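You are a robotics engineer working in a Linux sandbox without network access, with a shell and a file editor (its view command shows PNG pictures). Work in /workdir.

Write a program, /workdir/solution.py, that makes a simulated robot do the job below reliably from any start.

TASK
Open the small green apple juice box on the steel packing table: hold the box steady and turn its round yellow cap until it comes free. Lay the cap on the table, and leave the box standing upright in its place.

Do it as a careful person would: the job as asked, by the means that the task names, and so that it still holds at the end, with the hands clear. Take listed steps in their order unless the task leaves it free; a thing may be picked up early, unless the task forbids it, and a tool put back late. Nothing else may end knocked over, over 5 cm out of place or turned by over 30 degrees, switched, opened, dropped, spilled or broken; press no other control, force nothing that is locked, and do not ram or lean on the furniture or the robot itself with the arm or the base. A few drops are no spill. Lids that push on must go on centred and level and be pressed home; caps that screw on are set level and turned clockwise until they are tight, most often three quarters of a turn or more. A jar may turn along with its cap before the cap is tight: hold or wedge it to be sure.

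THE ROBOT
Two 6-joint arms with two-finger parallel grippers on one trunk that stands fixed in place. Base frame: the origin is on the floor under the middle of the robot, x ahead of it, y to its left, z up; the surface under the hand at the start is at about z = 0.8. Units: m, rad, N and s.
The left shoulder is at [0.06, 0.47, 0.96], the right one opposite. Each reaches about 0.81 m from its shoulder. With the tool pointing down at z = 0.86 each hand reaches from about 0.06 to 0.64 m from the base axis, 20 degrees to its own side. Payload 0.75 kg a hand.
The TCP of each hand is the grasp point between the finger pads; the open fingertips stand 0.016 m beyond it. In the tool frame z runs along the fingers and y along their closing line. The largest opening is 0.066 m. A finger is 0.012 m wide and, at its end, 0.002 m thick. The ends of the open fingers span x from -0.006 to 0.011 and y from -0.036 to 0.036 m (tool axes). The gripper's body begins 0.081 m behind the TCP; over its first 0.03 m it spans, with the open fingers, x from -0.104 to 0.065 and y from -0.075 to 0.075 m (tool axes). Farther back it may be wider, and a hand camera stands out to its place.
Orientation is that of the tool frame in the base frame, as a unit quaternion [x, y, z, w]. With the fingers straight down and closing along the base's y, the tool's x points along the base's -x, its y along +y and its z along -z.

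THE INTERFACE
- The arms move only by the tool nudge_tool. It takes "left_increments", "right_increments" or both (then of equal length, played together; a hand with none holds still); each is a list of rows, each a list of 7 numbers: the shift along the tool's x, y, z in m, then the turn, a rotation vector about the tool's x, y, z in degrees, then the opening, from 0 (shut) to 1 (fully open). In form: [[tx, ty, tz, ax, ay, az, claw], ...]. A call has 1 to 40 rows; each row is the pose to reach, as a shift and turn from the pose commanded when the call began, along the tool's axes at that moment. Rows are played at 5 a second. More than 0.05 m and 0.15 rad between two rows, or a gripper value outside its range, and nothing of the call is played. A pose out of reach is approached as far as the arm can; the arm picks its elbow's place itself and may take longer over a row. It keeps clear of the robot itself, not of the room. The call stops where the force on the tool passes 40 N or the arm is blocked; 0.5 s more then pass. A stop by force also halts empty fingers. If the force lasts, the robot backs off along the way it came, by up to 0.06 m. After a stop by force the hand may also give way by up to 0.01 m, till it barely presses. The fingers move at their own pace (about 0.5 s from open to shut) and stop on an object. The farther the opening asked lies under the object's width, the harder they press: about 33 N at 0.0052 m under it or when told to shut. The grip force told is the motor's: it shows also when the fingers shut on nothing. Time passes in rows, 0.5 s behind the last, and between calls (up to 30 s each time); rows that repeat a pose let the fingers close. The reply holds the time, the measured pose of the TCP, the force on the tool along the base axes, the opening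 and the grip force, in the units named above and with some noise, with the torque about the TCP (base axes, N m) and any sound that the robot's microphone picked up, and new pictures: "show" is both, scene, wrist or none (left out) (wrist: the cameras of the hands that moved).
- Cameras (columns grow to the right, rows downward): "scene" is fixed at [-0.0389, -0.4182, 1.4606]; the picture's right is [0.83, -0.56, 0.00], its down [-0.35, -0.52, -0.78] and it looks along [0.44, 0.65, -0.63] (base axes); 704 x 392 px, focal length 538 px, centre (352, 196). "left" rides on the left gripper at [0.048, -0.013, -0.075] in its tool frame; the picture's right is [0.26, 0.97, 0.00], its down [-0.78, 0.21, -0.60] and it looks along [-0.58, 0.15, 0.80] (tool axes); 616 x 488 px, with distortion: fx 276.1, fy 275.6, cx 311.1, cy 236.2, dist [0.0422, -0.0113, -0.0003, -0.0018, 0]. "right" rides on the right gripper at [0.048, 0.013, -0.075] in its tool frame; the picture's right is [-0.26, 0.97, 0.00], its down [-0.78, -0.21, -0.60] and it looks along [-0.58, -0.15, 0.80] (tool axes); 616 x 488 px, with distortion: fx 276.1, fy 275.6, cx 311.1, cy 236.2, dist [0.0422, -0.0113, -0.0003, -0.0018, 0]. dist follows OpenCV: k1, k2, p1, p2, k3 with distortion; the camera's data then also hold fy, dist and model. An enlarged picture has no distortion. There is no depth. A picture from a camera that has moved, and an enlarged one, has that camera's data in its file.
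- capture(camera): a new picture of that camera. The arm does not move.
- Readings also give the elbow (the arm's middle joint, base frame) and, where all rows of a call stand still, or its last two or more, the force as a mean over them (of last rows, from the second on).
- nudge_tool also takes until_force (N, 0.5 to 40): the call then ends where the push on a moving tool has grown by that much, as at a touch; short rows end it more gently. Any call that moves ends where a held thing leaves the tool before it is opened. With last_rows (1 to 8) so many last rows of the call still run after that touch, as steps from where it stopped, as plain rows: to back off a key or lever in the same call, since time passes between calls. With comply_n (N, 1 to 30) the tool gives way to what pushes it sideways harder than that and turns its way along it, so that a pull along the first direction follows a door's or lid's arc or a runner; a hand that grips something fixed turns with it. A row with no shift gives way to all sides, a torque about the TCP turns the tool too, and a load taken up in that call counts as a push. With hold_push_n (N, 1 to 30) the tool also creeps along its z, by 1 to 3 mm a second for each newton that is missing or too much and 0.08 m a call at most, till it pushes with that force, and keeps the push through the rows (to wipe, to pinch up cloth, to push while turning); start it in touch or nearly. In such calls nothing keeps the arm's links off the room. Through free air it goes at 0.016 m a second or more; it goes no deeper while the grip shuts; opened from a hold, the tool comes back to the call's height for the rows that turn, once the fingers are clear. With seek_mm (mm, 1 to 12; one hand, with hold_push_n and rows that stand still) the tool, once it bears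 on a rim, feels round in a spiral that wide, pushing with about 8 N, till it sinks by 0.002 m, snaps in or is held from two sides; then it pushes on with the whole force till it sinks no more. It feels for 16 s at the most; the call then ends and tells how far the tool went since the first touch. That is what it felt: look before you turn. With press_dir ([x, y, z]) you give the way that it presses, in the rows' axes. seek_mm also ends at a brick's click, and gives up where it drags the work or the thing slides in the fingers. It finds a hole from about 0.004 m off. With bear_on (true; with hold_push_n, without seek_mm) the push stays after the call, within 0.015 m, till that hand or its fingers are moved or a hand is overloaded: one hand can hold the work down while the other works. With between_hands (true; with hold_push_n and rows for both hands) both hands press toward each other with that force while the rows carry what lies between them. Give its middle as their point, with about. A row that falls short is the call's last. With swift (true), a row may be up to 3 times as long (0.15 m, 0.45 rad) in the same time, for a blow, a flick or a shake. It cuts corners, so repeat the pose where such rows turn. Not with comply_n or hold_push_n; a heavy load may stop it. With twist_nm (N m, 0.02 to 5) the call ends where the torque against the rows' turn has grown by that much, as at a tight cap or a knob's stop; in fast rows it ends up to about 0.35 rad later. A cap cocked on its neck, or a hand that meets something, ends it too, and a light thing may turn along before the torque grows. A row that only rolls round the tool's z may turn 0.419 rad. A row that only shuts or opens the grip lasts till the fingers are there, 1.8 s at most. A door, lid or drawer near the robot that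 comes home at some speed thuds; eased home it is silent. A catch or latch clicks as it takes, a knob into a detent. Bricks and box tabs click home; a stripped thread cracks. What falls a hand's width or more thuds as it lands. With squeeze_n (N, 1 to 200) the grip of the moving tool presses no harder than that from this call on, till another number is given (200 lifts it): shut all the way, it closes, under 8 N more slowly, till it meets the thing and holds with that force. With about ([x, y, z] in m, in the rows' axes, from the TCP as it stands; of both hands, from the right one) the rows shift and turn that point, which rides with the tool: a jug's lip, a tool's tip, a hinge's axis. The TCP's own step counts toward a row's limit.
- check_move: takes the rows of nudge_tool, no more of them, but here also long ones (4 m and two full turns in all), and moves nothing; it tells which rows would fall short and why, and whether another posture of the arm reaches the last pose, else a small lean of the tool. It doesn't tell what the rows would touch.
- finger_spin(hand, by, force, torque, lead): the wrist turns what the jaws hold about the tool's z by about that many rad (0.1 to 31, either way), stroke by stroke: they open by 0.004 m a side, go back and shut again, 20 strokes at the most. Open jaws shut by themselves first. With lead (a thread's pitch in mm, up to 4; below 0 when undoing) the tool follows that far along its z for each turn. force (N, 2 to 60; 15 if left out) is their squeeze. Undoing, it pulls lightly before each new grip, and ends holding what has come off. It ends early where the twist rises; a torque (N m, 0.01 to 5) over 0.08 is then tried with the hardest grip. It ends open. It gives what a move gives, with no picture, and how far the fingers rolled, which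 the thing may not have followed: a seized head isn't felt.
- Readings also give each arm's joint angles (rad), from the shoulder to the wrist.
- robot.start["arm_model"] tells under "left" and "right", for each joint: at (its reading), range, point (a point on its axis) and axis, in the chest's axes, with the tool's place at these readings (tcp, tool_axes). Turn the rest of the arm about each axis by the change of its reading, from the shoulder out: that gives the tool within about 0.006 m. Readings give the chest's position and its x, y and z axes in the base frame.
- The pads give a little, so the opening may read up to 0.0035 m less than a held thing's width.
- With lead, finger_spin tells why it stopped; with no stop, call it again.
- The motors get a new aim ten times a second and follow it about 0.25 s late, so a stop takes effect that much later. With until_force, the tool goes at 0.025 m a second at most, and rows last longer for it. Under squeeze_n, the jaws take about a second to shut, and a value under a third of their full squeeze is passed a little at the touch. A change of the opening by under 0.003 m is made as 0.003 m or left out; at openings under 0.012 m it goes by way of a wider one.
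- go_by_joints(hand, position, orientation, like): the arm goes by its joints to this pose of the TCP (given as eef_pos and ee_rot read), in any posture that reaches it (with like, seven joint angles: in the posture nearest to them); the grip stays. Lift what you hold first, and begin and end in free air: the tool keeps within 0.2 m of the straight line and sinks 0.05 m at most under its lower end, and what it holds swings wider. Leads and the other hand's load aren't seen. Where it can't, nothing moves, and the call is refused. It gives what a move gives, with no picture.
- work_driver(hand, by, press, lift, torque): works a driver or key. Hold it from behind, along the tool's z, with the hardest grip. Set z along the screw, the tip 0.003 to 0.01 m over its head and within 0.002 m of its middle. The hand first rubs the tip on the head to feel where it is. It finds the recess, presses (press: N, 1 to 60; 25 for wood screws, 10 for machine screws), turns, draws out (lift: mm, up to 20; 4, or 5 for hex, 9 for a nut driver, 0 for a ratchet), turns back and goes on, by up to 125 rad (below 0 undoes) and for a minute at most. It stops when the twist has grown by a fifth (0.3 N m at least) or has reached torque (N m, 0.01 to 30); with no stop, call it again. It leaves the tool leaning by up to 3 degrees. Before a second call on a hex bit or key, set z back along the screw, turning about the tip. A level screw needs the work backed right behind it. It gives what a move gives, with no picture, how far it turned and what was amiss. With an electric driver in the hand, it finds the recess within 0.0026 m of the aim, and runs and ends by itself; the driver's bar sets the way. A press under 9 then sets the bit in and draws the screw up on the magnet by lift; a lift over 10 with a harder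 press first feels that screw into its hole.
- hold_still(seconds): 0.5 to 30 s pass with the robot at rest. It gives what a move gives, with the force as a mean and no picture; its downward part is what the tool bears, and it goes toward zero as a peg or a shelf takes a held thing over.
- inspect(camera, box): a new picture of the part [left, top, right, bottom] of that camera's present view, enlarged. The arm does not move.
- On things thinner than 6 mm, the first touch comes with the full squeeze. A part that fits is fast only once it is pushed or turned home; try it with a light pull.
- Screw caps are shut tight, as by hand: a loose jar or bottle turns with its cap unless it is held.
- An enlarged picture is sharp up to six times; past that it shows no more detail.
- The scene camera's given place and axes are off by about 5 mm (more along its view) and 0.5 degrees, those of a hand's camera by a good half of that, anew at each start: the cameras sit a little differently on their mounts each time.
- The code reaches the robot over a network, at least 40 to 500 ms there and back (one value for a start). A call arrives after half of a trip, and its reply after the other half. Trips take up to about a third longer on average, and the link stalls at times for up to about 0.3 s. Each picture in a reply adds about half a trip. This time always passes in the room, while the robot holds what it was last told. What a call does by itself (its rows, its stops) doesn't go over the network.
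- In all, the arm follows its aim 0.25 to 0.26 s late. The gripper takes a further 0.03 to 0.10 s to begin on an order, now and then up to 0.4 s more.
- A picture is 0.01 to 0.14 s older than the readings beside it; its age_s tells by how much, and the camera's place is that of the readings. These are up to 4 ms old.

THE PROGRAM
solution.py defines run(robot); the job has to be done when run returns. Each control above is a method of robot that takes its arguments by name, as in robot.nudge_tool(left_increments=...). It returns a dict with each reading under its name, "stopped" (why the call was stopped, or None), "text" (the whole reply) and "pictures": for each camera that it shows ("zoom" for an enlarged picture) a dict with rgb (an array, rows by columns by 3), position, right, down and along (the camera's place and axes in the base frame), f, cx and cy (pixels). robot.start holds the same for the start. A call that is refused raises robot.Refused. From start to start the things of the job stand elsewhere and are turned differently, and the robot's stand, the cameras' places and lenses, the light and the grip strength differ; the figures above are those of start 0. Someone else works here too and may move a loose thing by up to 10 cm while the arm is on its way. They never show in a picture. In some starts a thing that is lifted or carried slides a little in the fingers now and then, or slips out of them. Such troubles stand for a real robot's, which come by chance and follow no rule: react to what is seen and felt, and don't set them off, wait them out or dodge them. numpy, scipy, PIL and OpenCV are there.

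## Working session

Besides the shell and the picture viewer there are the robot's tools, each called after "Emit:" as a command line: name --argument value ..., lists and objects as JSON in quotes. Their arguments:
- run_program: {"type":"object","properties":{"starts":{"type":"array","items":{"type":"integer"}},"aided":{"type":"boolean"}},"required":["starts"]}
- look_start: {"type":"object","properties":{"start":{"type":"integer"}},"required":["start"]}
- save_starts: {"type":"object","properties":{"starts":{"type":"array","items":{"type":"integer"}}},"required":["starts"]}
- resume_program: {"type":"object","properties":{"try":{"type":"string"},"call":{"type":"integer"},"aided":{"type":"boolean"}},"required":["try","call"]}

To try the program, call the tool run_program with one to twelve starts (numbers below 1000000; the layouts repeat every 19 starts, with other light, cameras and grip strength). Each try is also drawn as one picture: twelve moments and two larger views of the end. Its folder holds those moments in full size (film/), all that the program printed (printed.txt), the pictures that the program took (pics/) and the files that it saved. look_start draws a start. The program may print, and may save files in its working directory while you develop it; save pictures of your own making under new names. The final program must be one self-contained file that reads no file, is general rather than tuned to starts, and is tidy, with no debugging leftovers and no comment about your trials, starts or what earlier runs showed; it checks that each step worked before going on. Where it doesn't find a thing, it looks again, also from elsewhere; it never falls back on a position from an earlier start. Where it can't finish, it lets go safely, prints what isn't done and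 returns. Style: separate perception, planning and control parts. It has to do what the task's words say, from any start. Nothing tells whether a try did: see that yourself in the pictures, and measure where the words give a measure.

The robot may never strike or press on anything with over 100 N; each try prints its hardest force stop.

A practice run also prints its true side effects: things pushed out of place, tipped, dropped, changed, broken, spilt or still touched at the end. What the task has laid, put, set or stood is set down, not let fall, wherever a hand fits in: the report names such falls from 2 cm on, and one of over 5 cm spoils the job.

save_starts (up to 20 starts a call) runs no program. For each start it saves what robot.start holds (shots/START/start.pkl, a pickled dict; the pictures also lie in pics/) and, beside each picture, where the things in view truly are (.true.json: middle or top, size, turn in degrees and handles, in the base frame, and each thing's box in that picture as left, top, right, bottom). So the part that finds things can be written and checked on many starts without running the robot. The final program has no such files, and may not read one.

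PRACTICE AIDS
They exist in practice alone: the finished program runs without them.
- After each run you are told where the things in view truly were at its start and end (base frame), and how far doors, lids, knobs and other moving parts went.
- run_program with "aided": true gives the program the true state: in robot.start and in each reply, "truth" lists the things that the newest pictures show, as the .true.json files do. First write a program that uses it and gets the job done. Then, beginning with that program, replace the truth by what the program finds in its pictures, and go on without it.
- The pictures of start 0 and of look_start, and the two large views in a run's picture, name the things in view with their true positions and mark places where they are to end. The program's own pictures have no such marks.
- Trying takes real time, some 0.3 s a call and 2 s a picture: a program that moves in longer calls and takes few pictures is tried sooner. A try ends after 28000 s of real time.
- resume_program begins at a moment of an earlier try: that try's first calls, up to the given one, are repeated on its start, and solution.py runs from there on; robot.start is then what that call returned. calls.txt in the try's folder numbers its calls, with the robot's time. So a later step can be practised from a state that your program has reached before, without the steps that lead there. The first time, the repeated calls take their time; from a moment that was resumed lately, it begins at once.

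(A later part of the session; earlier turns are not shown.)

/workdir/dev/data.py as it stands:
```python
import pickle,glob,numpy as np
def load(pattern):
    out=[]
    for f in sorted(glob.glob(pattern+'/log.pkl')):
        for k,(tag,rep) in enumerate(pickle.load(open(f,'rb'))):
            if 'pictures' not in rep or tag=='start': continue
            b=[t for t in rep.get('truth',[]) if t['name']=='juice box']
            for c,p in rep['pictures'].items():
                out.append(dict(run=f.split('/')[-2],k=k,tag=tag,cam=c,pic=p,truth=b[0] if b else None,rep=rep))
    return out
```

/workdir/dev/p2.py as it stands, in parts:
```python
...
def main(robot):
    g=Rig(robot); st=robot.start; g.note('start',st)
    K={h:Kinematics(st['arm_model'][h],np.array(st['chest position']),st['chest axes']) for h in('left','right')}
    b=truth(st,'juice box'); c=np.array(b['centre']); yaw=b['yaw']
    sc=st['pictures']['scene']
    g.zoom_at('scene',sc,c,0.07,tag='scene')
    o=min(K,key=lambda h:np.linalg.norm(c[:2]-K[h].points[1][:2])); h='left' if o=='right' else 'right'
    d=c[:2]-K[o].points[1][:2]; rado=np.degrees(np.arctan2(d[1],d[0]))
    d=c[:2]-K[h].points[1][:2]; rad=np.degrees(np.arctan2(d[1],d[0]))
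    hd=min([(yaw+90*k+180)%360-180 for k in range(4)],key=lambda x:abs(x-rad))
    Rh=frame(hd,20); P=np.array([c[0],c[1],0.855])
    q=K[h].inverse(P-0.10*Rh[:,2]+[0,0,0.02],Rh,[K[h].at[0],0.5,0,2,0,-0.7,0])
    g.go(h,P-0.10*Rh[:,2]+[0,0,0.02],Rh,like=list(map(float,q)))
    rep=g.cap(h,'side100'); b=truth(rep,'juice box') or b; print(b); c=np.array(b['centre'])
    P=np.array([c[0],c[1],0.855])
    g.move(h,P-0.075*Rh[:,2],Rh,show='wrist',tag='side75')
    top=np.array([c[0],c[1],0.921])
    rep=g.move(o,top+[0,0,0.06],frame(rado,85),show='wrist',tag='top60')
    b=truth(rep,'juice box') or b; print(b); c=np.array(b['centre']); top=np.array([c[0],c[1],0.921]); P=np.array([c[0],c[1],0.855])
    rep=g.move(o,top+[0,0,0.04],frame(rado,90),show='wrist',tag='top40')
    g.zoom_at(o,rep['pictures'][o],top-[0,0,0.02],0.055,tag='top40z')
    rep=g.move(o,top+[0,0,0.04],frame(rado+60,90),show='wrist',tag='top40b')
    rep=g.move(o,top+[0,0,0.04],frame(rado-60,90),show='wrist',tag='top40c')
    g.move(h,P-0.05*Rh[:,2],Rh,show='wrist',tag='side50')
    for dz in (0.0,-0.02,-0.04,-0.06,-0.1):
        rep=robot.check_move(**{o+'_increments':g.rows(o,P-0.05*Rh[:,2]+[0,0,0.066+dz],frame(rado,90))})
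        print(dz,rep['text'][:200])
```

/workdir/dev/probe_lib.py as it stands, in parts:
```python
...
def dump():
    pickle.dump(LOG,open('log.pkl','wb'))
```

View /tmp/m.png

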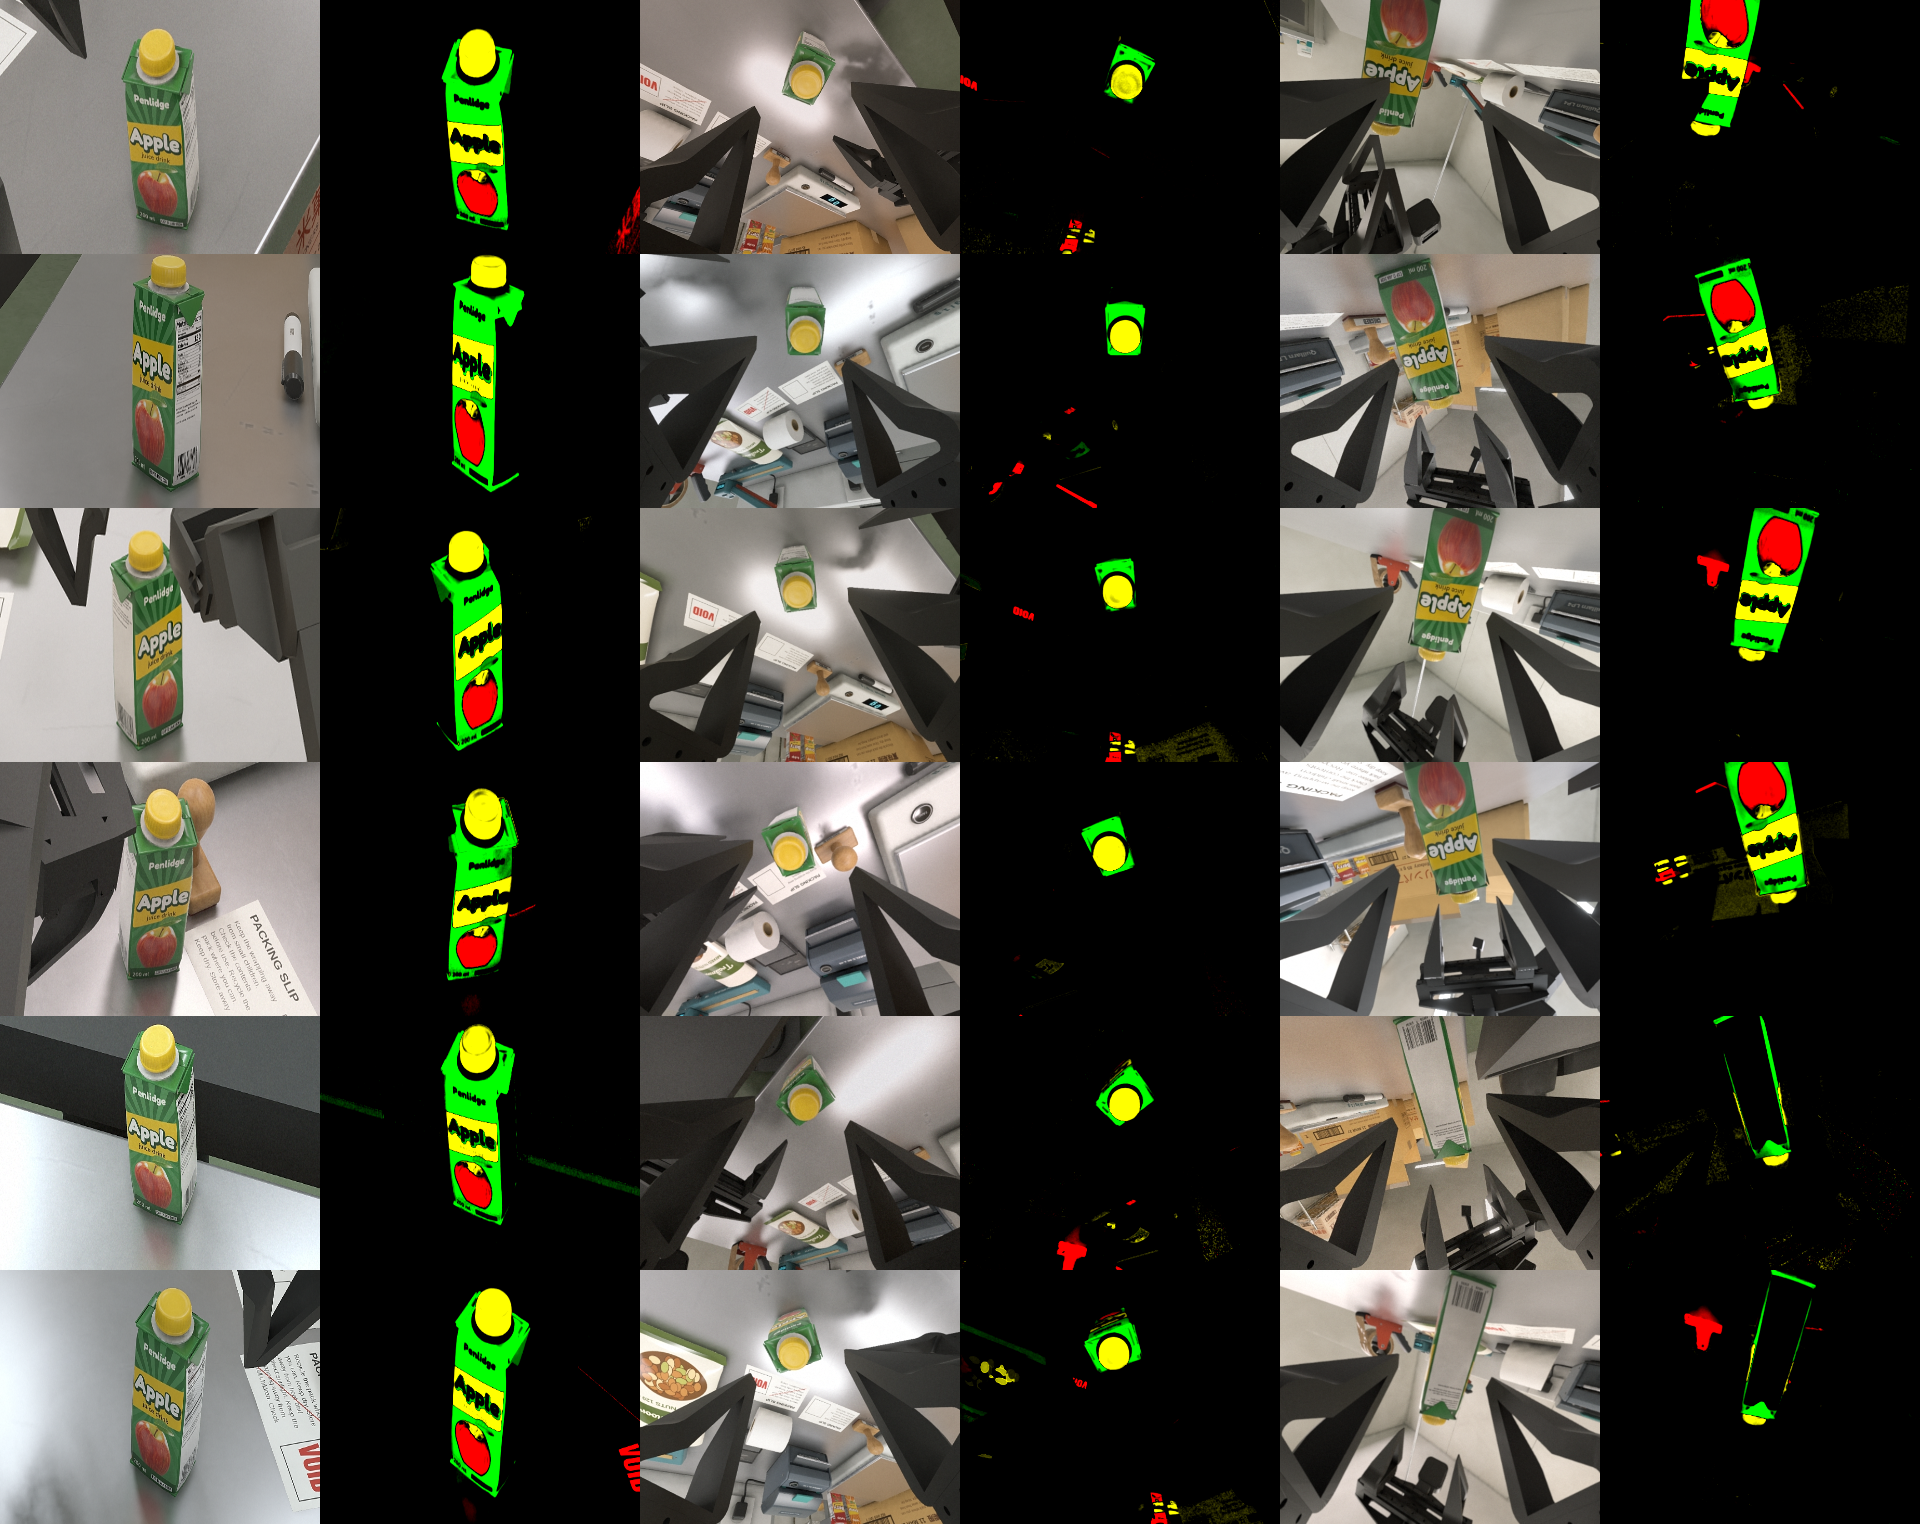

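```bash
cd /workdir && cat > dev/fit0.py <<'EOF'
import numpy as np, cv2
from scipy.spatial.transform import Rotation as Rot
S=dict(A=0.0225,B=0.0175,H=0.105,slab=0.002,a=0.0215,b=0.0165,da=0.001,db=0.0022,ear=0.024,earw=0.015,earh=0.015,
       collar=0.016,collarz=0.1058,capr=0.0135,capr2=0.0132,capz0=0.110,capz1=0.1198,capr3=0.012,capz2=0.121,
       band0=0.048,band1=0.078,bandu=0.95,word0=0.056,word1=0.070,appz=0.023,apph=0.016,appu=0.75,appc=0.0,pan0=0.003,pan1=0.093,panu=0.85)
GREEN,YELLOW,RED,PLAIN=(255,0,0),(0,255,0),(0,0,255),(0,0,0)
def colour_classes(rgb):
    r,g,b=np.moveaxis(rgb.astype(np.float32)+6,2,0)
    ramp=lambda v,lo,hi:np.clip((v-lo)/(hi-lo),0,1)
    hue=(g-b)/np.maximum(r-b,1); sat=(r-b)/r
    green=ramp((g-np.maximum(r,b))/g,0.08,0.28)
    yellow=ramp(sat,0.25,0.5)*ramp(hue,0.58,0.70)*ramp(hue,1.3,1.1)
    red=ramp(sat,0.2,0.4)*ramp(hue,0.4,0.2)
    return np.dstack([green,yellow,red]).astype(np.float32)
class Cam:
    def __init__(s,pic):
        s.pos=np.array(pic['position'],float)
        s.R=Rot.from_matrix(np.column_stack([pic['right'],pic['down'],pic['along']])).as_matrix()
        s.K=np.array([[pic['f'],0,pic['cx']],[0,pic.get('fy',pic['f']),pic['cy']],[0,0,1.]])
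        s.dist=np.array(pic.get('dist',np.zeros(5)),float); s.rgb=pic['rgb']
    def project(s,P):
        c=(np.atleast_2d(P)-s.pos)@s.R
        return cv2.projectPoints(c,np.zeros(3),np.zeros(3),s.K,s.dist)[0][:,0]
def circle(r,z,n=40):
    t=np.linspace(0,2*np.pi,n,endpoint=False); return np.column_stack([r*np.cos(t),r*np.sin(t),np.full(n,z)])
def rect(a,b,z): return np.array([[a,b,z],[-a,b,z],[-a,-b,z],[a,-b,z]])
def build(S):
    H=S['H']
    def wall(k,u,z):
        u,z=np.broadcast_arrays(np.asarray(u,float),np.asarray(z,float))
        sw=np.sin(np.pi*z/H)**0.7
        a=S['a']+S['da']*sw; b=S['b']+S['db']*sw
        p=np.stack([a,u*b,z],-1) if k%2==0 else np.stack([-u*a,b,z],-1)
        return p*([1,1,1] if k<2 else [-1,-1,1])
    def patch(k,u0,u1,z0,z1):
        z=np.linspace(z0,z1,9); return np.vstack([wall(k,u0,z),wall(k,u1,z[::-1])])
    faces=[]
    t=np.linspace(0,2*np.pi,24,endpoint=False)
    for k in range(4):
        n=np.array([[1,0,0],[0,1,0],[-1,0,0],[0,-1,0]][k],float)
        parts=[(patch(k,-1,1,0,H-1e-6),GREEN)]
        if k%2==0: parts+=[(patch(k,-S['panu'],S['panu'],S['pan0'],S['pan1']),PLAIN)]
        else: parts+=[(patch(k,-S['bandu'],S['bandu'],S['band0'],S['band1']),YELLOW),(patch(k,-.88,.88,S['word0'],S['word1']),(0,50,0)),
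                      (wall(k,S['appc']+S['appu']*np.cos(t),S['appz']+S['apph']*np.sin(t)),(0,0,220))]
        faces.append((n,wall(k,0,H/2),parts))
    ears=[np.array([[s*S['ear'],-S['earw'],H],[s*S['ear'],S['earw'],H],[s*S['ear'],0,H-S['earh']]]) for s in(1,-1)]
    slab=np.vstack([rect(S['A'],S['B'],H),rect(S['A'],S['B'],H-S['slab'])])
    foot=np.vstack([rect(S['A'],S['B'],0),rect(S['A'],S['B'],0.0015)])
    cap=np.vstack([circle(S['capr'],S['capz0']),circle(S['capr2'],S['capz1']),circle(S['capr3'],S['capz2'])])
    return dict(faces=faces,ears=ears,slab=slab,foot=foot,cap=cap,collar=circle(S['collar'],S['collarz']),H=H)
def layers(M,eye):
    """(points, colour, hull?, grazing?) back to front, for an eye in box axes."""
    above=eye[2]>M['H']
    L=[(M['foot'],GREEN,True,False)]
    if not above: L+=[(M['cap'],YELLOW,True,False),(M['slab'],GREEN,True,False)]
    L+=[(e,GREEN,True,False) for e in M['ears']]
    for n,c,parts in M['faces']:
        v=eye-c; cosv=n@v/np.linalg.norm(v)
        if cosv>0: L+=[(p,col,False,cosv<0.3) for p,col in parts]
    L+=[(e,GREEN,True,False) for e in M['ears'] if (eye[0]-e[0,0])*e[0,0]>0]
    if above: L+=[(M['slab'],GREEN,True,False),(M['collar'],PLAIN,True,False),(M['cap'],YELLOW,True,False)]
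    return L
class View:
    """Pinhole window on the box."""
    def __init__(s,cam,p,R,size=160,margin=1.35):
        s.pos=cam.pos
        pts=np.vstack([rect(.024,.019,0),rect(.024,.019,.105),rect(.014,.014,.121)])@R.T+p-cam.pos
        d=pts/np.linalg.norm(pts,axis=1)[:,None]; z=d.mean(0); z/=np.linalg.norm(z)
        x=np.cross(R[:,2],z); x/=np.linalg.norm(x); s.R=np.column_stack([x,np.cross(z,x),z])
        c=pts@s.R; uv=c[:,:2]/c[:,2:]; lo,hi=uv.min(0),uv.max(0); pad=(margin-1)/2*np.sqrt(np.prod(hi-lo))
        lo,hi=lo-pad,hi+pad; s.f=size/np.sqrt(np.prod(hi-lo)); s.size=(np.ceil((hi-lo)*s.f/4)*4).astype(int); s.c=-lo*s.f
        u,v=np.meshgrid(np.arange(2*s.size[0]),np.arange(2*s.size[1]))
        rays=np.dstack([((u+.5)/2-s.c[0])/s.f,((v+.5)/2-s.c[1])/s.f,np.ones(u.shape)])@s.R.T@cam.R
        xy=rays[...,:2]/np.maximum(rays[...,2:],0.05); r2=(xy**2).sum(-1,keepdims=True).clip(0,2.5)
        k1,k2,p1,p2=cam.dist[:4]; x,y=xy[...,0],xy[...,1]
        xy=xy*(1+k1*r2+k2*r2**2)+np.dstack([2*p1*x*y+p2*(r2[...,0]+2*x*x),p1*(r2[...,0]+2*y*y)+2*p2*x*y])
        px=(xy*np.diag(cam.K)[:2]+cam.K[:2,2]-PIX).astype(np.float32)
        rgb=cv2.remap(cv2.GaussianBlur(cam.rgb,(0,0),0.6),px,None,cv2.INTER_LINEAR)
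        ins=cv2.remap(np.ones(cam.rgb.shape[:2],np.float32),px,None,cv2.INTER_LINEAR)>0.99
        s.rgb=rgb
        s.obs=cv2.resize(colour_classes(rgb),tuple(s.size),interpolation=cv2.INTER_AREA)
        s.inside=cv2.resize(ins.astype(np.float32),tuple(s.size),interpolation=cv2.INTER_AREA)
    def render(s,M,p,R,scale,mask=False,ss=4):
        w,h=(s.size*scale).astype(int); im=np.zeros((h*ss,w*ss,3),np.uint8)
        A=R.T@s.R; t=(p-s.pos)@s.R
        for pts,col,hull,graze in layers(M,(s.pos-p)@R):
            c=pts@A+t; uv=np.round(((c[:,:2]/np.maximum(c[:,2:],1e-3)*s.f+s.c)*scale*ss-.5)*16).astype(np.int32)
            if mask: col=(255*graze,255,0)
            cv2.fillPoly(im,[cv2.convexHull(uv) if hull else uv],col,cv2.LINE_8,4)
        return cv2.resize(im,(w,h),interpolation=cv2.INTER_AREA).astype(np.float32)/255
PIX=0.5
MID=np.array([0,0,0.08])
def moved(p,R,x):
    R1=cv2.Rodrigues(np.asarray(x[3:],float))[0]@R
    return p+R@MID-R1@MID+x[:3],R1
def level(view,M,p,R,scale,blur):
    size=tuple((view.size*scale).astype(int))
    m=view.render(M,p,R,scale,mask=True)
    w=cv2.resize(view.inside,size,interpolation=cv2.INTER_AREA)*(1-cv2.dilate(m[...,0],np.ones((3,3))))
    w=w[...,None]; obs=cv2.resize(view.obs,size,interpolation=cv2.INTER_AREA)
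    return lambda p,R,M=M: cv2.GaussianBlur((view.render(M,p,R,scale)-obs)*w,(0,0),blur).ravel()
def fit(cam,p,R,M,tilt=0.1,levels=((.25,2.0),(.25,1.0),(.5,1.0),(1,1.0)),its=6):
    for li,(scale,blur) in enumerate(levels):
        if li in (0,2): view=View(cam,p,R,margin=1.9 if li==0 else 1.3)
        res=level(view,M,p,R,scale,blur)
        px=np.linalg.norm(p+R@MID-cam.pos)/view.f/scale
        step=np.array([px,px,px,px/.04,px/.04,px/.025])*0.7
        for it in range(its):
            r=res(p,R)
            J=np.column_stack([(res(*moved(p,R,d))-res(*moved(p,R,-d)))/2/d.sum() for d in np.diag(step)])
            w=1/(1+(r/0.5)**2)
            lean=np.cross([0,0,1],R[:,2]); pw=np.array([0,0,0,1,1,0])*(1.0/tilt)**2
            Hh=J.T@(J*w[:,None]); g=J.T@(w*r)+pw*np.r_[0,0,0,lean]
            x=-np.linalg.solve(Hh+np.diag(pw+0.003/step**2),g)
            p,R=moved(p,R,x)
            if np.abs(x/step).max()<0.1: break
    return p,R,view
def overlay(view,M,p,R):
    im=view.rgb.copy(); r=view.render(M,p,R,2,ss=1)
    e=(cv2.morphologyEx(r,cv2.MORPH_GRADIENT,np.ones((2,2))).max(2)>0.3)
    im[e]=(255,0,255); return im
def sheet(ims,f='/tmp/m.png',h=380,W=1900):
    rows=[[]];x=0
    for im in ims:
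        im=cv2.resize(im,(int(im.shape[1]*h/im.shape[0]),h),interpolation=cv2.INTER_AREA)
        if x+im.shape[1]>W: rows.append([]);x=0
        rows[-1].append(im); x+=im.shape[1]
    out=np.zeros((h*len(rows),W,3),np.uint8)
    for i,r in enumerate(rows): r=np.hstack(r); out[i*h:(i+1)*h,:r.shape[1]]=r
    cv2.imwrite(f,out[...,::-1])
EOF
cat > dev/t_fit.py <<'EOF'
import sys,time; sys.path.insert(0,'dev')
from data import *
from fit0 import *
np.set_printoptions(precision=1,suppress=True)
M=build(S); ims=[]; out=[]
for d in load('runs/003_*'):
    cam=Cam(d['pic']); b=d['truth']
    if b is None: print('none',d['run'],d['tag']); continue
    p0=np.array([*b['centre'][:2],0.8]); R0=Rot.from_euler('z',b['yaw'],degrees=True).as_matrix()
    t=time.time(); p,R,view=fit(cam,p0,R0,M)
    print(d['run'],'%-8s'%d['tag'],'cap err',((p+R[:,2]*.116)-(p0+R0[:,2]*.116))*1000,'rot',np.degrees(Rot.from_matrix(R@R0.T).as_rotvec()),'%.1fs'%(time.time()-t))
    if d['tag'] in('scene','side50','top40z','side75','top40'): ims.append(overlay(view,M,p,R))
    out.append((d['run'],d['tag'],d['pic'],p,R))
sheet(ims); pickle.dump(out,open('/tmp/fits.pkl','wb'))
EOF
python3 dev/t_fit.py
```

```text
Traceback (most recent call last):
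  File "/workdir/dev/t_fit.py", line 10, in <module>
    t=time.time(); p,R,view=fit(cam,p0,R0,M)
                            ~~~^^^^^^^^^^^^^
  File "/workdir/dev/fit0.py", line 105, in fit
    res=level(view,M,p,R,scale,blur)
  File "/workdir/dev/fit0.py", line 98, in level
    m=view.render(M,p,R,scale,mask=True)
  File "/workdir/dev/fit0.py", line 89, in render
    cv2.fillPoly(im,[cv2.convexHull(uv) if hull else uv],col,cv2.LINE_8,4)
    ~~~~~~~~~~~~^^^^^^^^^^^^^^^^^^^^^^^^^^^^^^^^^^^^^^^^^^^^^^^^^^^^^^^^^^
cv2.error: OpenCV(4.12.0) :-1: error: (-5:Bad argument) in function 'fillPoly'
> Overload resolution failed:
>  - Scalar value for argument 'color' is not numeric
>  - Scalar value for argument 'color' is not numeric
```

View /tmp/m.png

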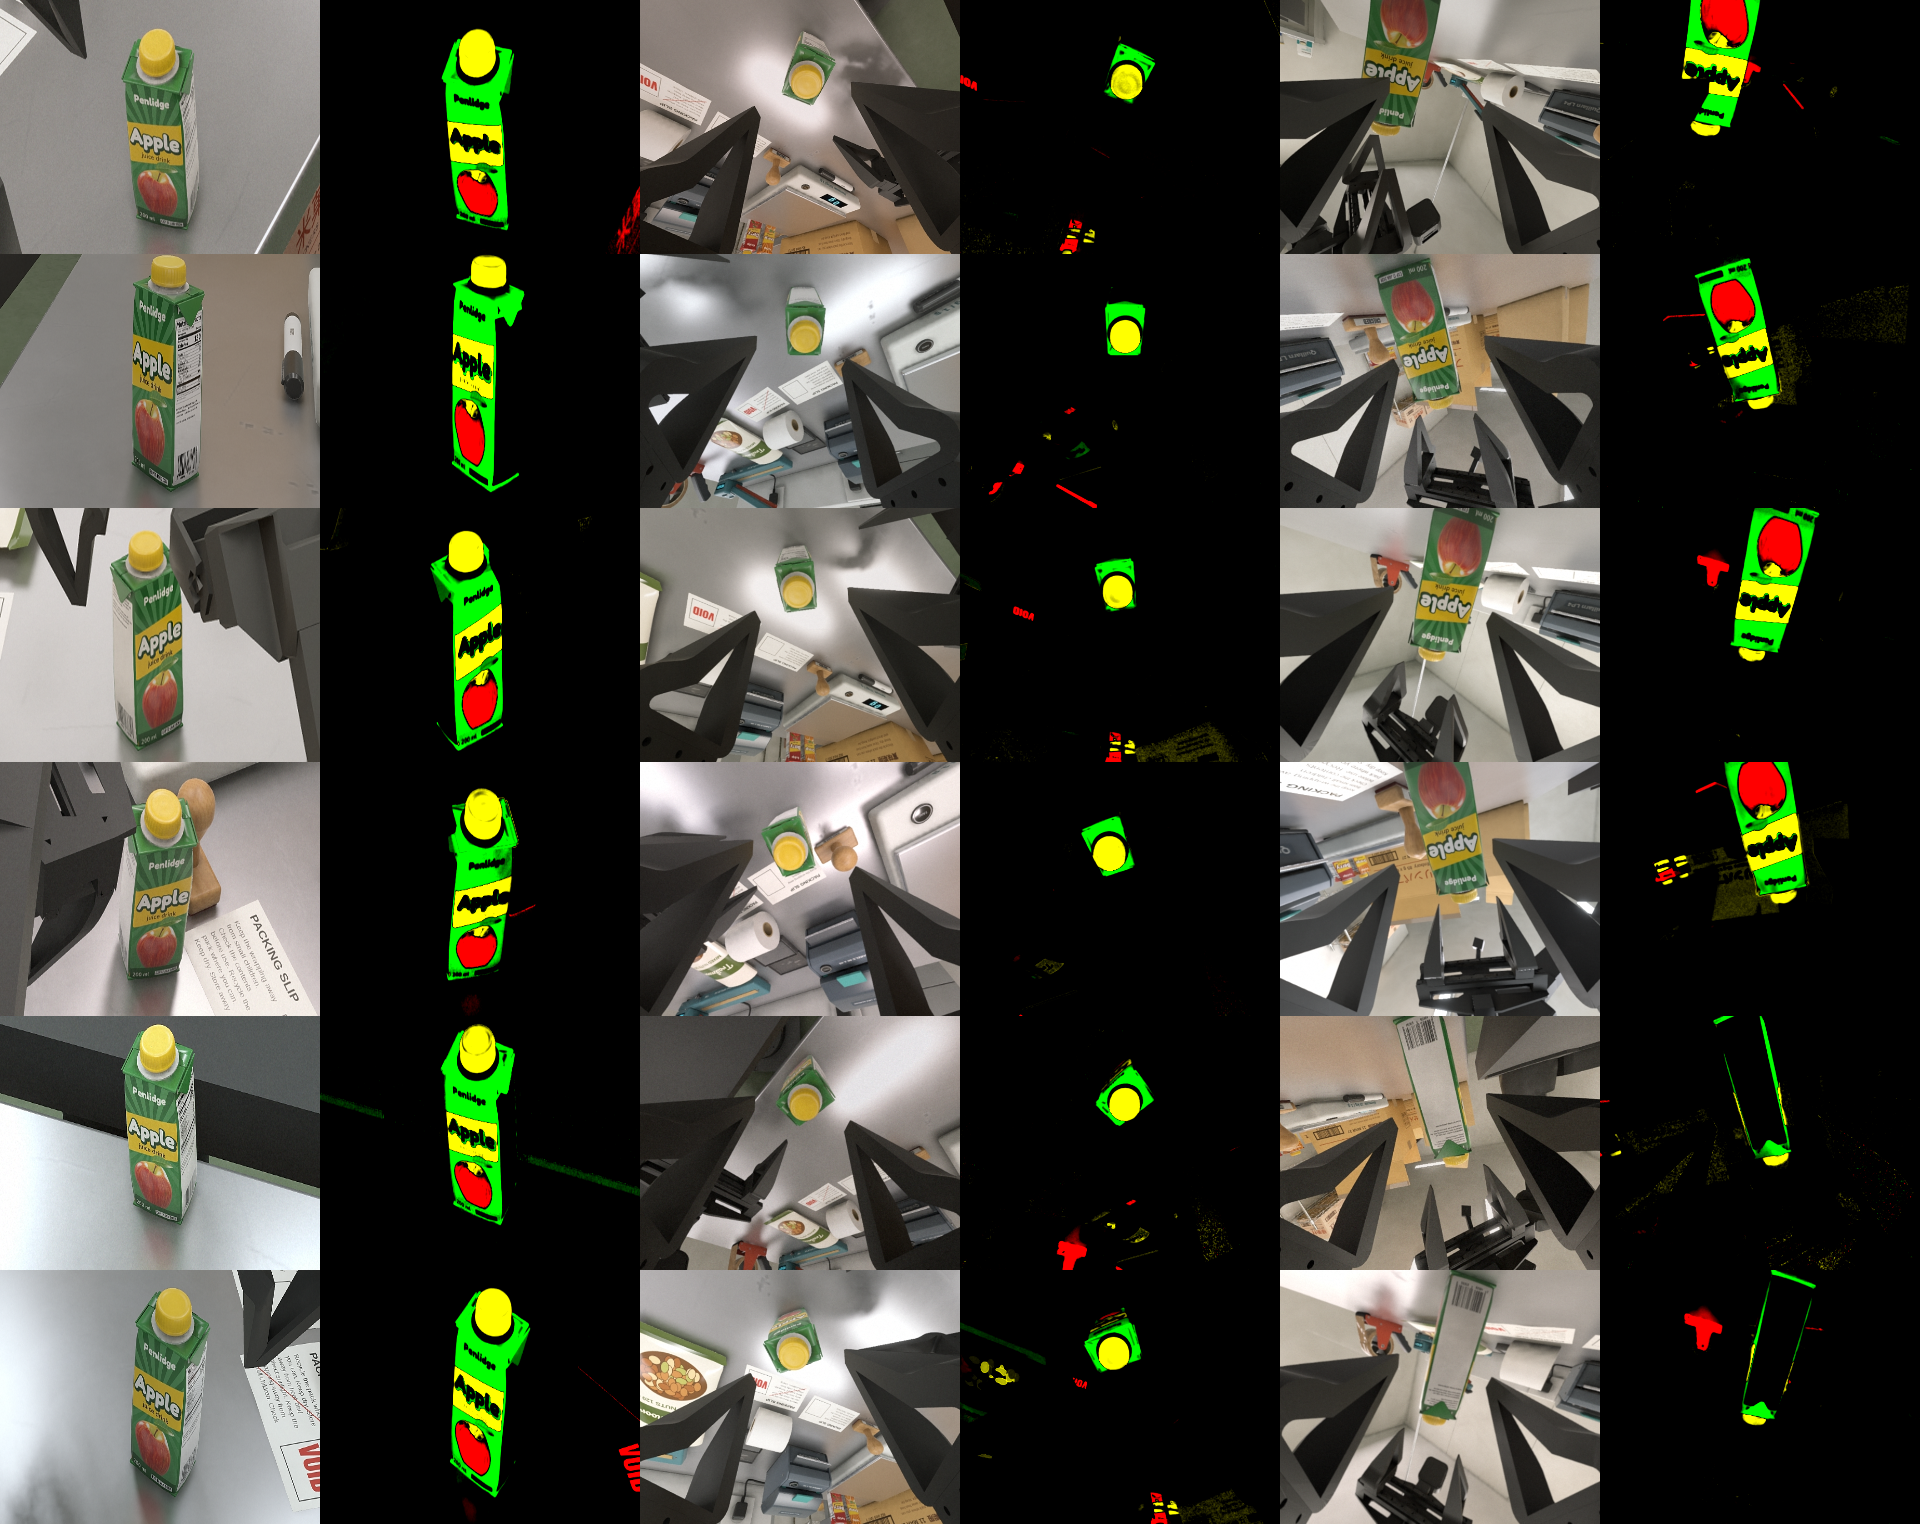

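```bash
cd /workdir && python3 - <<'EOF'
s=open('dev/fit0.py').read()
s=s.replace("(255*graze,255,0)","(255*int(graze),255,0)")
s=s.replace("def fit(cam,p,R,M,tilt=0.1,","""def shift(cam,p,R,M):
    view=View(cam,p,R,size=200,margin=3.0)
    size=tuple((view.size*.5).astype(int))
    t=cv2.GaussianBlur(view.render(M,p,R,.5)*(1-view.render(M,p,R,.5,mask=True)[...,:1]),(0,0),1.5)
    o=cv2.GaussianBlur(cv2.resize(view.obs,size,interpolation=cv2.INTER_AREA),(0,0),1.5)
    ins=cv2.resize(view.inside,size,interpolation=cv2.INTER_AREA)
    ys,xs=np.nonzero(t.max(2)>0.02); y0,x0=ys.min(),xs.min(); t=t[y0:ys.max()+1,x0:xs.max()+1]
    sc=cv2.matchTemplate(o,t,cv2.TM_CCORR)
    _,_,_,(x,y)=cv2.minMaxLoc(sc)
    z=(p+R@MID-cam.pos)@view.R[:,2]
    return p+view.R[:,:2]@np.array([x-x0,y-y0])*2/view.f*z
def fit(cam,p,R,M,tilt=0.1,""")
open('dev/fit0.py','w').write(s)
s=open('dev/t_fit.py').read()
s=s.replace("fit(cam,p0,R0,M)","fit(cam,shift(cam,p0,R0,M),R0,M)").replace("sheet(ims)","sheet(ims,h=300,W=1500)")
open('dev/t_fit.py','w').write(s)
EOF
python3 dev/t_fit.py
```

```text
003_start1 scene    cap err [  8.1 -11.5 -12.5] rot [ 0.5 -0.5  4.8] 0.3s
003_start1 side100  cap err [-43.  -25.5  -8. ] rot [  5.3   0.5 -16.4] 0.3s
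003_start1 side75   cap err [-39.5 -27.3  -7.6] rot [ 4.  -1.5 -3.7] 0.2s
003_start1 top60    cap err [-4.5  3.7  2.1] rot [-3.   6.   3.4] 0.3s
003_start1 top40    cap err [-3.9  2.7  1. ] rot [-2.3  5.7  3.6] 0.3s
003_start1 top40z   cap err [-3.9  2.7  1.2] rot [0.4 3.3 2. ] 0.3s
003_start1 top40b   cap err [-4.9  2.1  1.2] rot [-0.4  3.8  2.4] 0.2s
003_start1 top40c   cap err [-2.8  2.3  1.5] rot [0.4 3.2 0.5] 0.3s
003_start1 side50   cap err [-40.5 -26.   -6.4] rot [  4.6   0.5 -21.5] 0.3s
003_start10 scene    cap err [ 0.3 38.1 -4.4] rot [-4.2 -0.2  2.8] 0.3s
003_start10 side100  cap err [19.3 -4.1  1.5] rot [-0.9  0.7 -3.5] 0.2s
003_start10 side75   cap err [18.8 -4.1  1.4] rot [-0.9  1.1 -2.4] 0.2s
003_start10 top60    cap err [ 3.1  2.  -6.9] rot [-1.7  2.5  4.2] 0.2s
003_start10 top40    cap err [ 3.1  2.1 -4.6] rot [-0.9  2.1  4.2] 0.3s
003_start10 top40z   cap err [ 3.   2.1 -4.8] rot [-0.8  1.   4.4] 0.2s
003_start10 top40b   cap err [ 3.3  5.5 -5.1] rot [0.1 2.8 4.1] 0.3s
003_start10 top40c   cap err [ 0.4  1.2 -3.9] rot [0.  2.3 4.4] 0.2s
003_start10 side50   cap err [18.4 -3.8  1.8] rot [-0.7  0.8 -3.5] 0.2s
003_start13 scene    cap err [ 19.7 -37.8 -23.6] rot [-0.7 -0.4 -0.5] 0.3s
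003_start13 side100  cap err [ 6.8  0.1 -2.9] rot [ 2.1  6.3 -7. ] 0.2s
003_start13 side75   cap err [ 6.8  0.2 -2.4] rot [ 1.6  5.1 -5.2] 0.2s
003_start13 top60    cap err [ 4.6  0.3 -6.1] rot [-3.2  2.8  4. ] 0.2s
003_start13 top40    cap err [ 4.4 -0.  -5.3] rot [-3.1  4.1  3.4] 0.2s
003_start13 top40z   cap err [ 4.2  0.  -5.5] rot [-1.7  1.4  3.4] 0.2s
003_start13 top40b   cap err [ 3.  -0.4 -4.2] rot [-3.6  0.   1.3] 0.3s
003_start13 top40c   cap err [ 3.7 -0.6 -3.9] rot [-3.1  1.   2.6] 0.3s
003_start13 side50   cap err [ 5.3  1.  -2.2] rot [  1.2   6.1 -11.3] 0.3s
003_start2 scene    cap err [  4.8  14.9 -12.6] rot [0.4 1.  3.4] 0.3s
003_start2 side100  cap err [-10.6   9.2  -8.5] rot [-0.3  0.3  1.8] 0.2s
003_start2 side75   cap err [-8.5 10.7 -9. ] rot [-4.9  0.2 -8.8] 0.2s
003_start2 top60    cap err [ -1.9 -10.    9. ] rot [-0.6 -1.6  2.8] 0.2s
003_start2 top40    cap err [-2.8 -9.6  8.4] rot [-0.6 -1.5  2.7] 0.3s
003_start2 top40z   cap err [-2.7 -9.8  7.6] rot [-2.4 -3.3  2.1] 0.3s
003_start2 top40b   cap err [ -3.8 -12.8   6.6] rot [0.4 1.7 5.7] 0.3s
003_start2 top40c   cap err [ 0.3 -8.8  7.9] rot [-2.2 -1.8  1.2] 0.2s
003_start2 side50   cap err [-7.5 10.7 -7.4] rot [ -4.7  -0.1 -11.5] 0.2s
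003_start6 scene    cap err [-24.4  -9.3  -8. ] rot [-0.5  0.4  4.5] 0.4s
003_start6 side100  cap err [ 1.5 19.5  2.5] rot [ 5.  -0.9  2.4] 0.3s
003_start6 side75   cap err [ 3.  27.2  6.3] rot [ 6.6 -0.8  2.4] 0.2s
003_start6 top60    cap err [ 4.2 -3.2  0.4] rot [ 0.3 -1.8 -2.1] 0.2s
003_start6 top40    cap err [ 3.9 -3.1 -0.1] rot [ 0.2 -1.7 -1.9] 0.3s
003_start6 top40z   cap err [ 4.2 -3.  -0.2] rot [-0.3 -2.5 -2.3] 0.3s
003_start6 top40b   cap err [ 4.4 -1.9 -2. ] rot [-2.9  2.2 -1.9] 0.3s
003_start6 top40c   cap err [ 3.5 -3.   0.1] rot [ 0.4 -1.5 -1.5] 0.2s
003_start6 side50   cap err [ 2.5 19.5  6.2] rot [ 3.4 -0.3  2.9] 0.3s
003_start7 scene    cap err [ 11.9  23.2 -14.5] rot [-0.7  0.3  3.6] 0.3s
003_start7 side100  cap err [ 39.9 -21.2  16.6] rot [-2.3 -4.7  1.9] 0.2s
003_start7 side75   cap err [22.3 -6.2  5.5] rot [1.7 2.2 2. ] 0.2s
003_start7 top60    cap err [ 5.7 -5.  -4.5] rot [-0.8  1.3 -1.4] 0.3s
003_start7 top40    cap err [ 4.4 -5.2 -2.5] rot [-0.6  1.1 -0.9] 0.2s
003_start7 top40z   cap err [ 4.3 -4.9 -2.3] rot [-2.1 -1.1 -2.5] 0.2s
003_start7 top40b   cap err [ 5.2 -3.  -2.2] rot [-2.9 -1.  -1.3] 0.2s
003_start7 top40c   cap err [ 1.9 -5.5 -2.5] rot [-2.4 -2.  -1.9] 0.2s
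003_start7 side50   cap err [25.8 -9.  13.9] rot [-2.5 -1.8  1.9] 0.2s
```

```bash
cd /workdir && cat > dev/t_shape.py <<'EOF'
import sys,time,json; sys.path.insert(0,'dev')
from data import *
import fit0
from fit0 import *
np.set_printoptions(precision=1,suppress=True)
F=pickle.load(open('/tmp/fits.pkl','rb'))
T={d['run']:d['truth'] for d in load('runs/003_*')}
items=[]
for run,tag,pic,p,R in F:
    if tag in('scene','top40z') or (tag in('side50','side100') and run not in('003_start1',)):
        b=T[run]; p0=np.array([*b['centre'][:2],0.8]); R0=Rot.from_euler('z',b['yaw'],degrees=True).as_matrix()
        items.append([tag,Cam(pic),p,R,p0,R0,run])
keys=[k for k in S if k not in('capz2','appc')]
st=np.array([0.03 if k in('bandu','appu','panu') else 0.0003 for k in keys])
S0=np.array([S[k] for k in keys])
for it in range(12):
    M=build(S); Mp=[build({**S,k:S[k]+h}) for k,h in zip(keys,st)]; Mm=[build({**S,k:S[k]-h}) for k,h in zip(keys,st)]
    n=len(keys); H=np.eye(n)*0.3; g=0.3*(np.array([S[k] for k in keys])-S0)/st*0.2; back=[]; tot=0
    for I in items:
        tag,cam,p,R,p0,R0,run=I
        view=View(cam,p,R,size=200,margin=1.25); res=level(view,M,p,R,1,1.0)
        step=np.array([3e-4]*3+[.008]*3)
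        if tag=='scene': step[:3]=6e-4
        r=res(p,R); w=1/(1+(r/.5)**2); tot+=(w*r*r).sum()
        Jp=np.column_stack([(res(*moved(p,R,d))-res(*moved(p,R,-d)))/2 for d in np.diag(step)])
        Js=np.column_stack([(res(p,R,a)-res(p,R,b))/2 for a,b in zip(Mp,Mm)])
        e=np.r_[p+R@MID-p0-R0@MID,Rot.from_matrix(R@R0.T).as_rotvec()]
        sig=np.array([.008]*3+[.008]*3) if tag=='scene' else np.array([.03]*3+[.06]*3)
        pw=4*(step/sig)**2
        A=Jp.T@(Jp*w[:,None])+np.diag(pw); B=Jp.T@(Js*w[:,None]); a=Jp.T@(w*r)+pw*e/step
        Ai=np.linalg.inv(A); H+=Js.T@(Js*w[:,None])-B.T@Ai@B; g+=Js.T@(w*r)-B.T@Ai@a; back.append((Ai,B,a,step))
    x=-np.linalg.solve(H,g)
    for I,(Ai,B,a,step) in zip(items,back): I[2],I[3]=moved(I[2],I[3],-Ai@(a+B@x)*step)
    for k,d in zip(keys,x*st): S[k]+=d
    print(it,tot)
print({k:round(float(v),4) for k,v in S.items()})
M=build(S); ims=[]
for tag,cam,p,R,p0,R0,run in items:
    print(run,tag,((p+R[:,2]*.116)-(p0+R0[:,2]*.116))*1000,np.degrees(Rot.from_matrix(R@R0.T).as_rotvec()))
    if tag!='side100': ims.append(overlay(View(cam,p,R,size=200,margin=1.2),M,p,R))
sheet(ims,h=420,W=1700); json.dump(S,open('/tmp/S.json','w'))
EOF
time python3 dev/t_shape.py
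```

```text
Still running in the background as job /tmp/bash_jobs.1000/10f0ae45ef07 (pid 1304)./workdir/dev/fit0.py:31: RuntimeWarning: invalid value encountered in power
  sw=np.sin(np.pi*z/H)**0.7
/workdir/dev/fit0.py:87: RuntimeWarning: invalid value encountered in cast
  c=pts@A+t; uv=np.round(((c[:,:2]/np.maximum(c[:,2:],1e-3)*s.f+s.c)*scale*ss-.5)*16).astype(np.int32)
```

View /tmp/m.png

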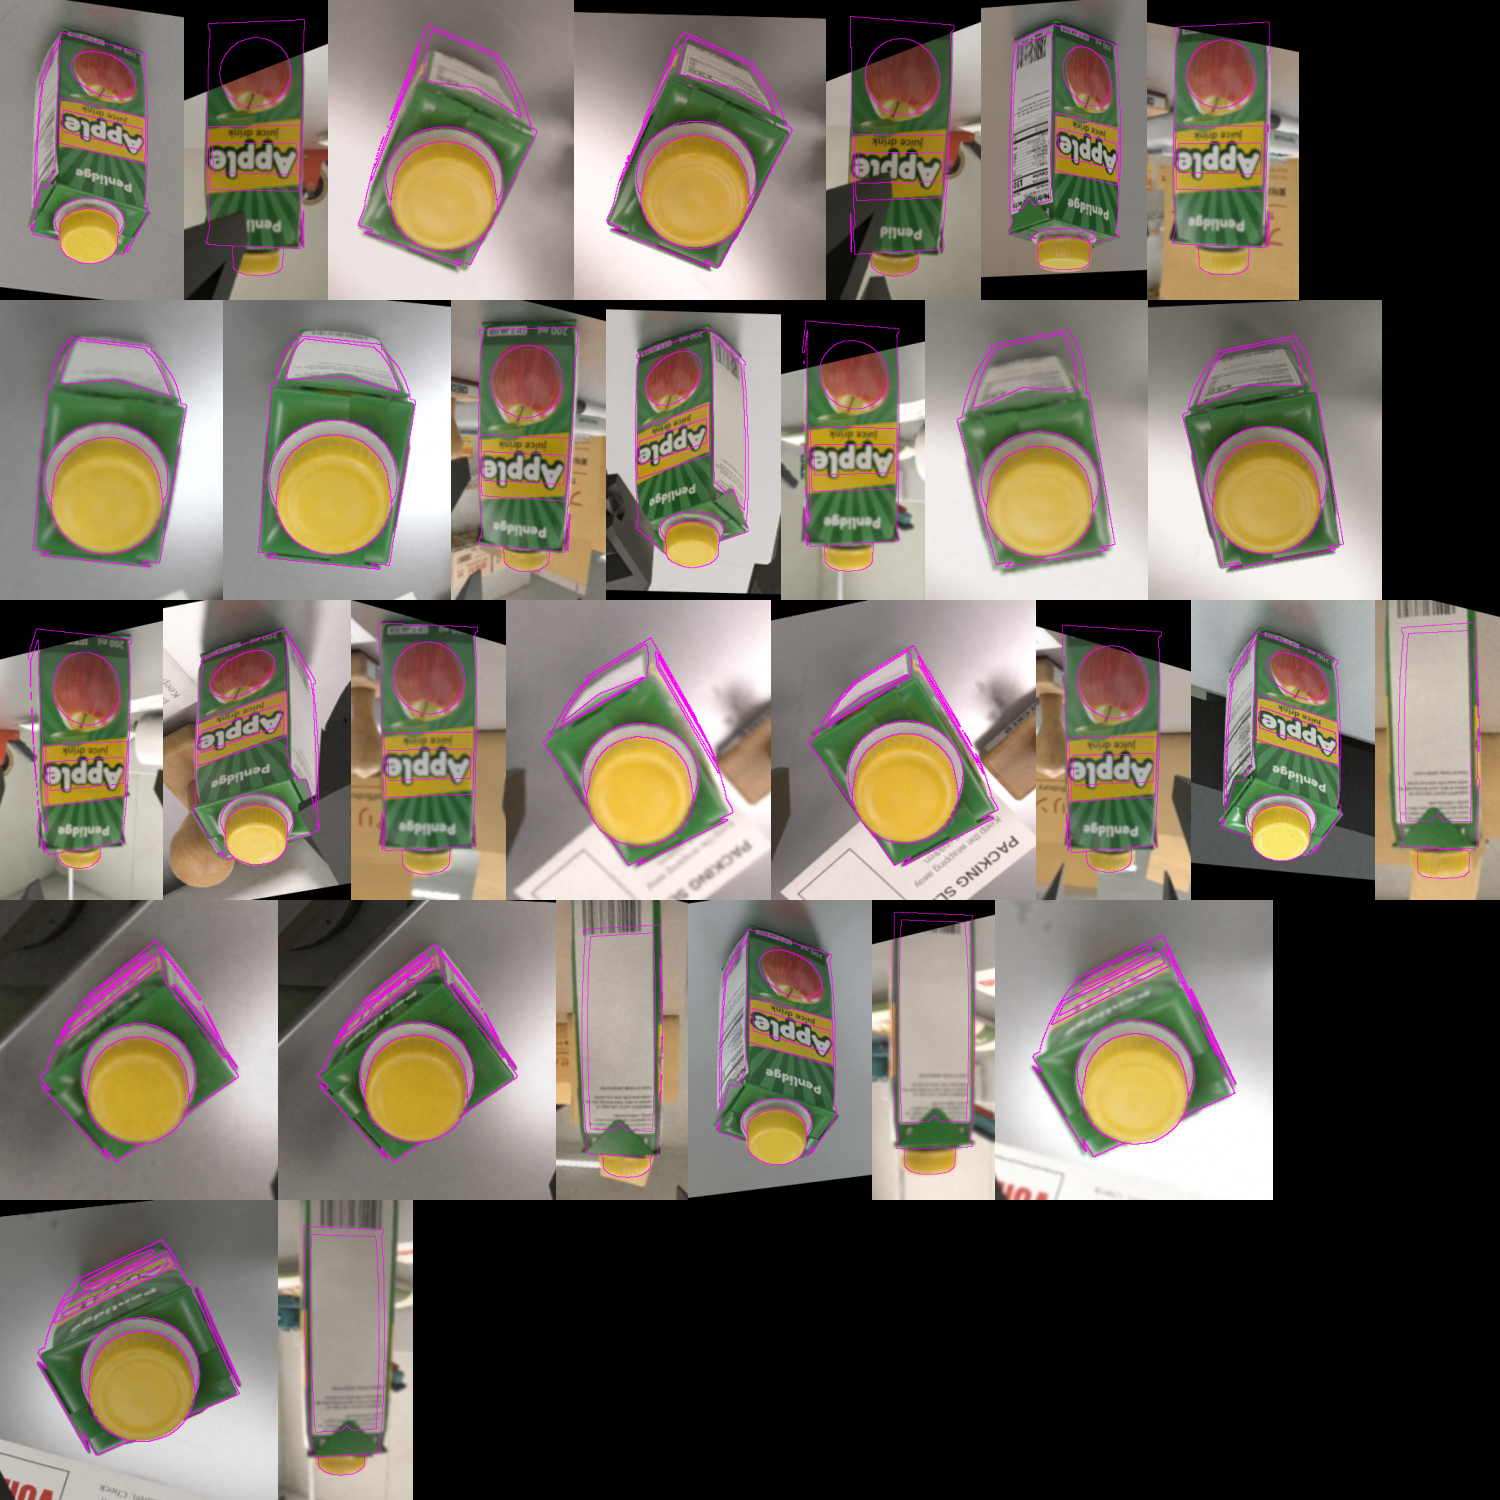

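```bash
kill -- -$(cat /tmp/bash_jobs.1000/10f0ae45ef07/pid); cd /workdir && sed -i 's/sw=np.sin(np.pi\*z\/H)\*\*0.7/sw=np.abs(np.sin(np.pi*z\/H))**0.7/; s/(c\[:,:2\]\/np.maximum(c\[:,2:\],1e-3)\*s.f/(c[:,:2]\/np.maximum(c[:,2:],1e-2)*s.f/' dev/fit0.py && python3 - <<'EOF'
s=open('/workdir/dev/t_shape.py').read()
s=s.replace("""        items.append(""","""        if tag.startswith('side') and run in('003_start6','003_start7'):
            p,R=[(a[3],a[4]) for a in F if a[0]=='003_start6' and a[1]=='side100'][0] if 0 else (p,R)
            continue
        items.append(""")
s=s.replace("x=-np.linalg.solve(H,g)","x=np.clip(-np.linalg.solve(H,g),-3,3)")
open('/workdir/dev/t_shape.py','w').write(s)
EOF
export OMP_NUM_THREADS=1; time timeout 400 python3 dev/t_shape.py
```

```text
0 14447.802
1 13160.306
2 12770.156
3 12658.047
4 12564.191
5 12430.563
6 12408.572
7 12365.5
8 12318.578
9 12343.91
10 12300.074
11 12287.272
{'A': 0.0216, 'B': 0.0173, 'H': 0.1042, 'slab': -0.0004, 'a': 0.0202, 'b': 0.0167, 'da': 0.0022, 'db': 0.0007, 'ear': 0.0235, 'earw': 0.016, 'earh': 0.0153, 'collar': 0.0167, 'collarz': 0.1058, 'capr': 0.0139, 'capr2': 0.0133, 'capz0': 0.1092, 'capz1': 0.1186, 'capr3': 0.0106, 'capz2': 0.121, 'band0': 0.0459, 'band1': 0.0772, 'bandu': 0.9924, 'word0': 0.0573, 'word1': 0.0682, 'appz': 0.0219, 'apph': 0.0181, 'appu': 0.7749, 'appc': 0.0, 'pan0': -0.0013, 'pan1': 0.0948, 'panu': 0.9122}
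003_start1 scene [ 4.2 -6.8 -6.2] [-0.1 -0.2  0.6]
003_start1 top40z [-3.3  3.3  0.5] [0.7 2.2 1.4]
003_start10 scene [ 1.7 25.2  0.7] [0.3 0.  0.9]
003_start10 side100 [20.5 -3.1  2.7] [-0.9  0.9 -2.3]
003_start10 top40z [ 3.6  1.8 -5. ] [-1.7 -0.3  4.2]
003_start10 side50 [20.1 -3.1  3.2] [-1.   1.4 -4.4]
003_start13 scene [ 18.2 -31.5 -18.7] [-0.7 -0.3 -0. ]
003_start13 side100 [ 7.7 -0.3 -1.5] [ 1.8  5.1 -5.2]
003_start13 top40z [ 4.5  0.3 -5.4] [-0.7 -0.3  2.5]
003_start13 side50 [ 6.5  0.7 -0.3] [ 1.3  4.3 -5.8]
003_start2 scene [ 1.1  8.8 -4.3] [0.5 0.1 0.4]
003_start2 side100 [-10.8   8.8  -7.8] [-0.5  0.1  1.7]
003_start2 top40z [ -2.1 -10.3   6.9] [-3.4 -4.7  2.5]
003_start2 side50 [-7.7 11.1 -6.4] [-4.9  0.5 -7.8]
003_start6 scene [-20.4  -7.7  -3.2] [-0.   0.4  0.5]
003_start6 top40z [ 4.8 -3.5 -0.8] [-1.9 -2.6 -2.5]
003_start7 scene [ 8.5 10.9 -2.4] [ 0.3 -0.4  0.4]
003_start7 top40z [ 4.8 -4.6 -2.3] [-2.5 -1.4 -2.4]
real	0m37.477s
user	0m37.005s
sys	0m0.563s
```

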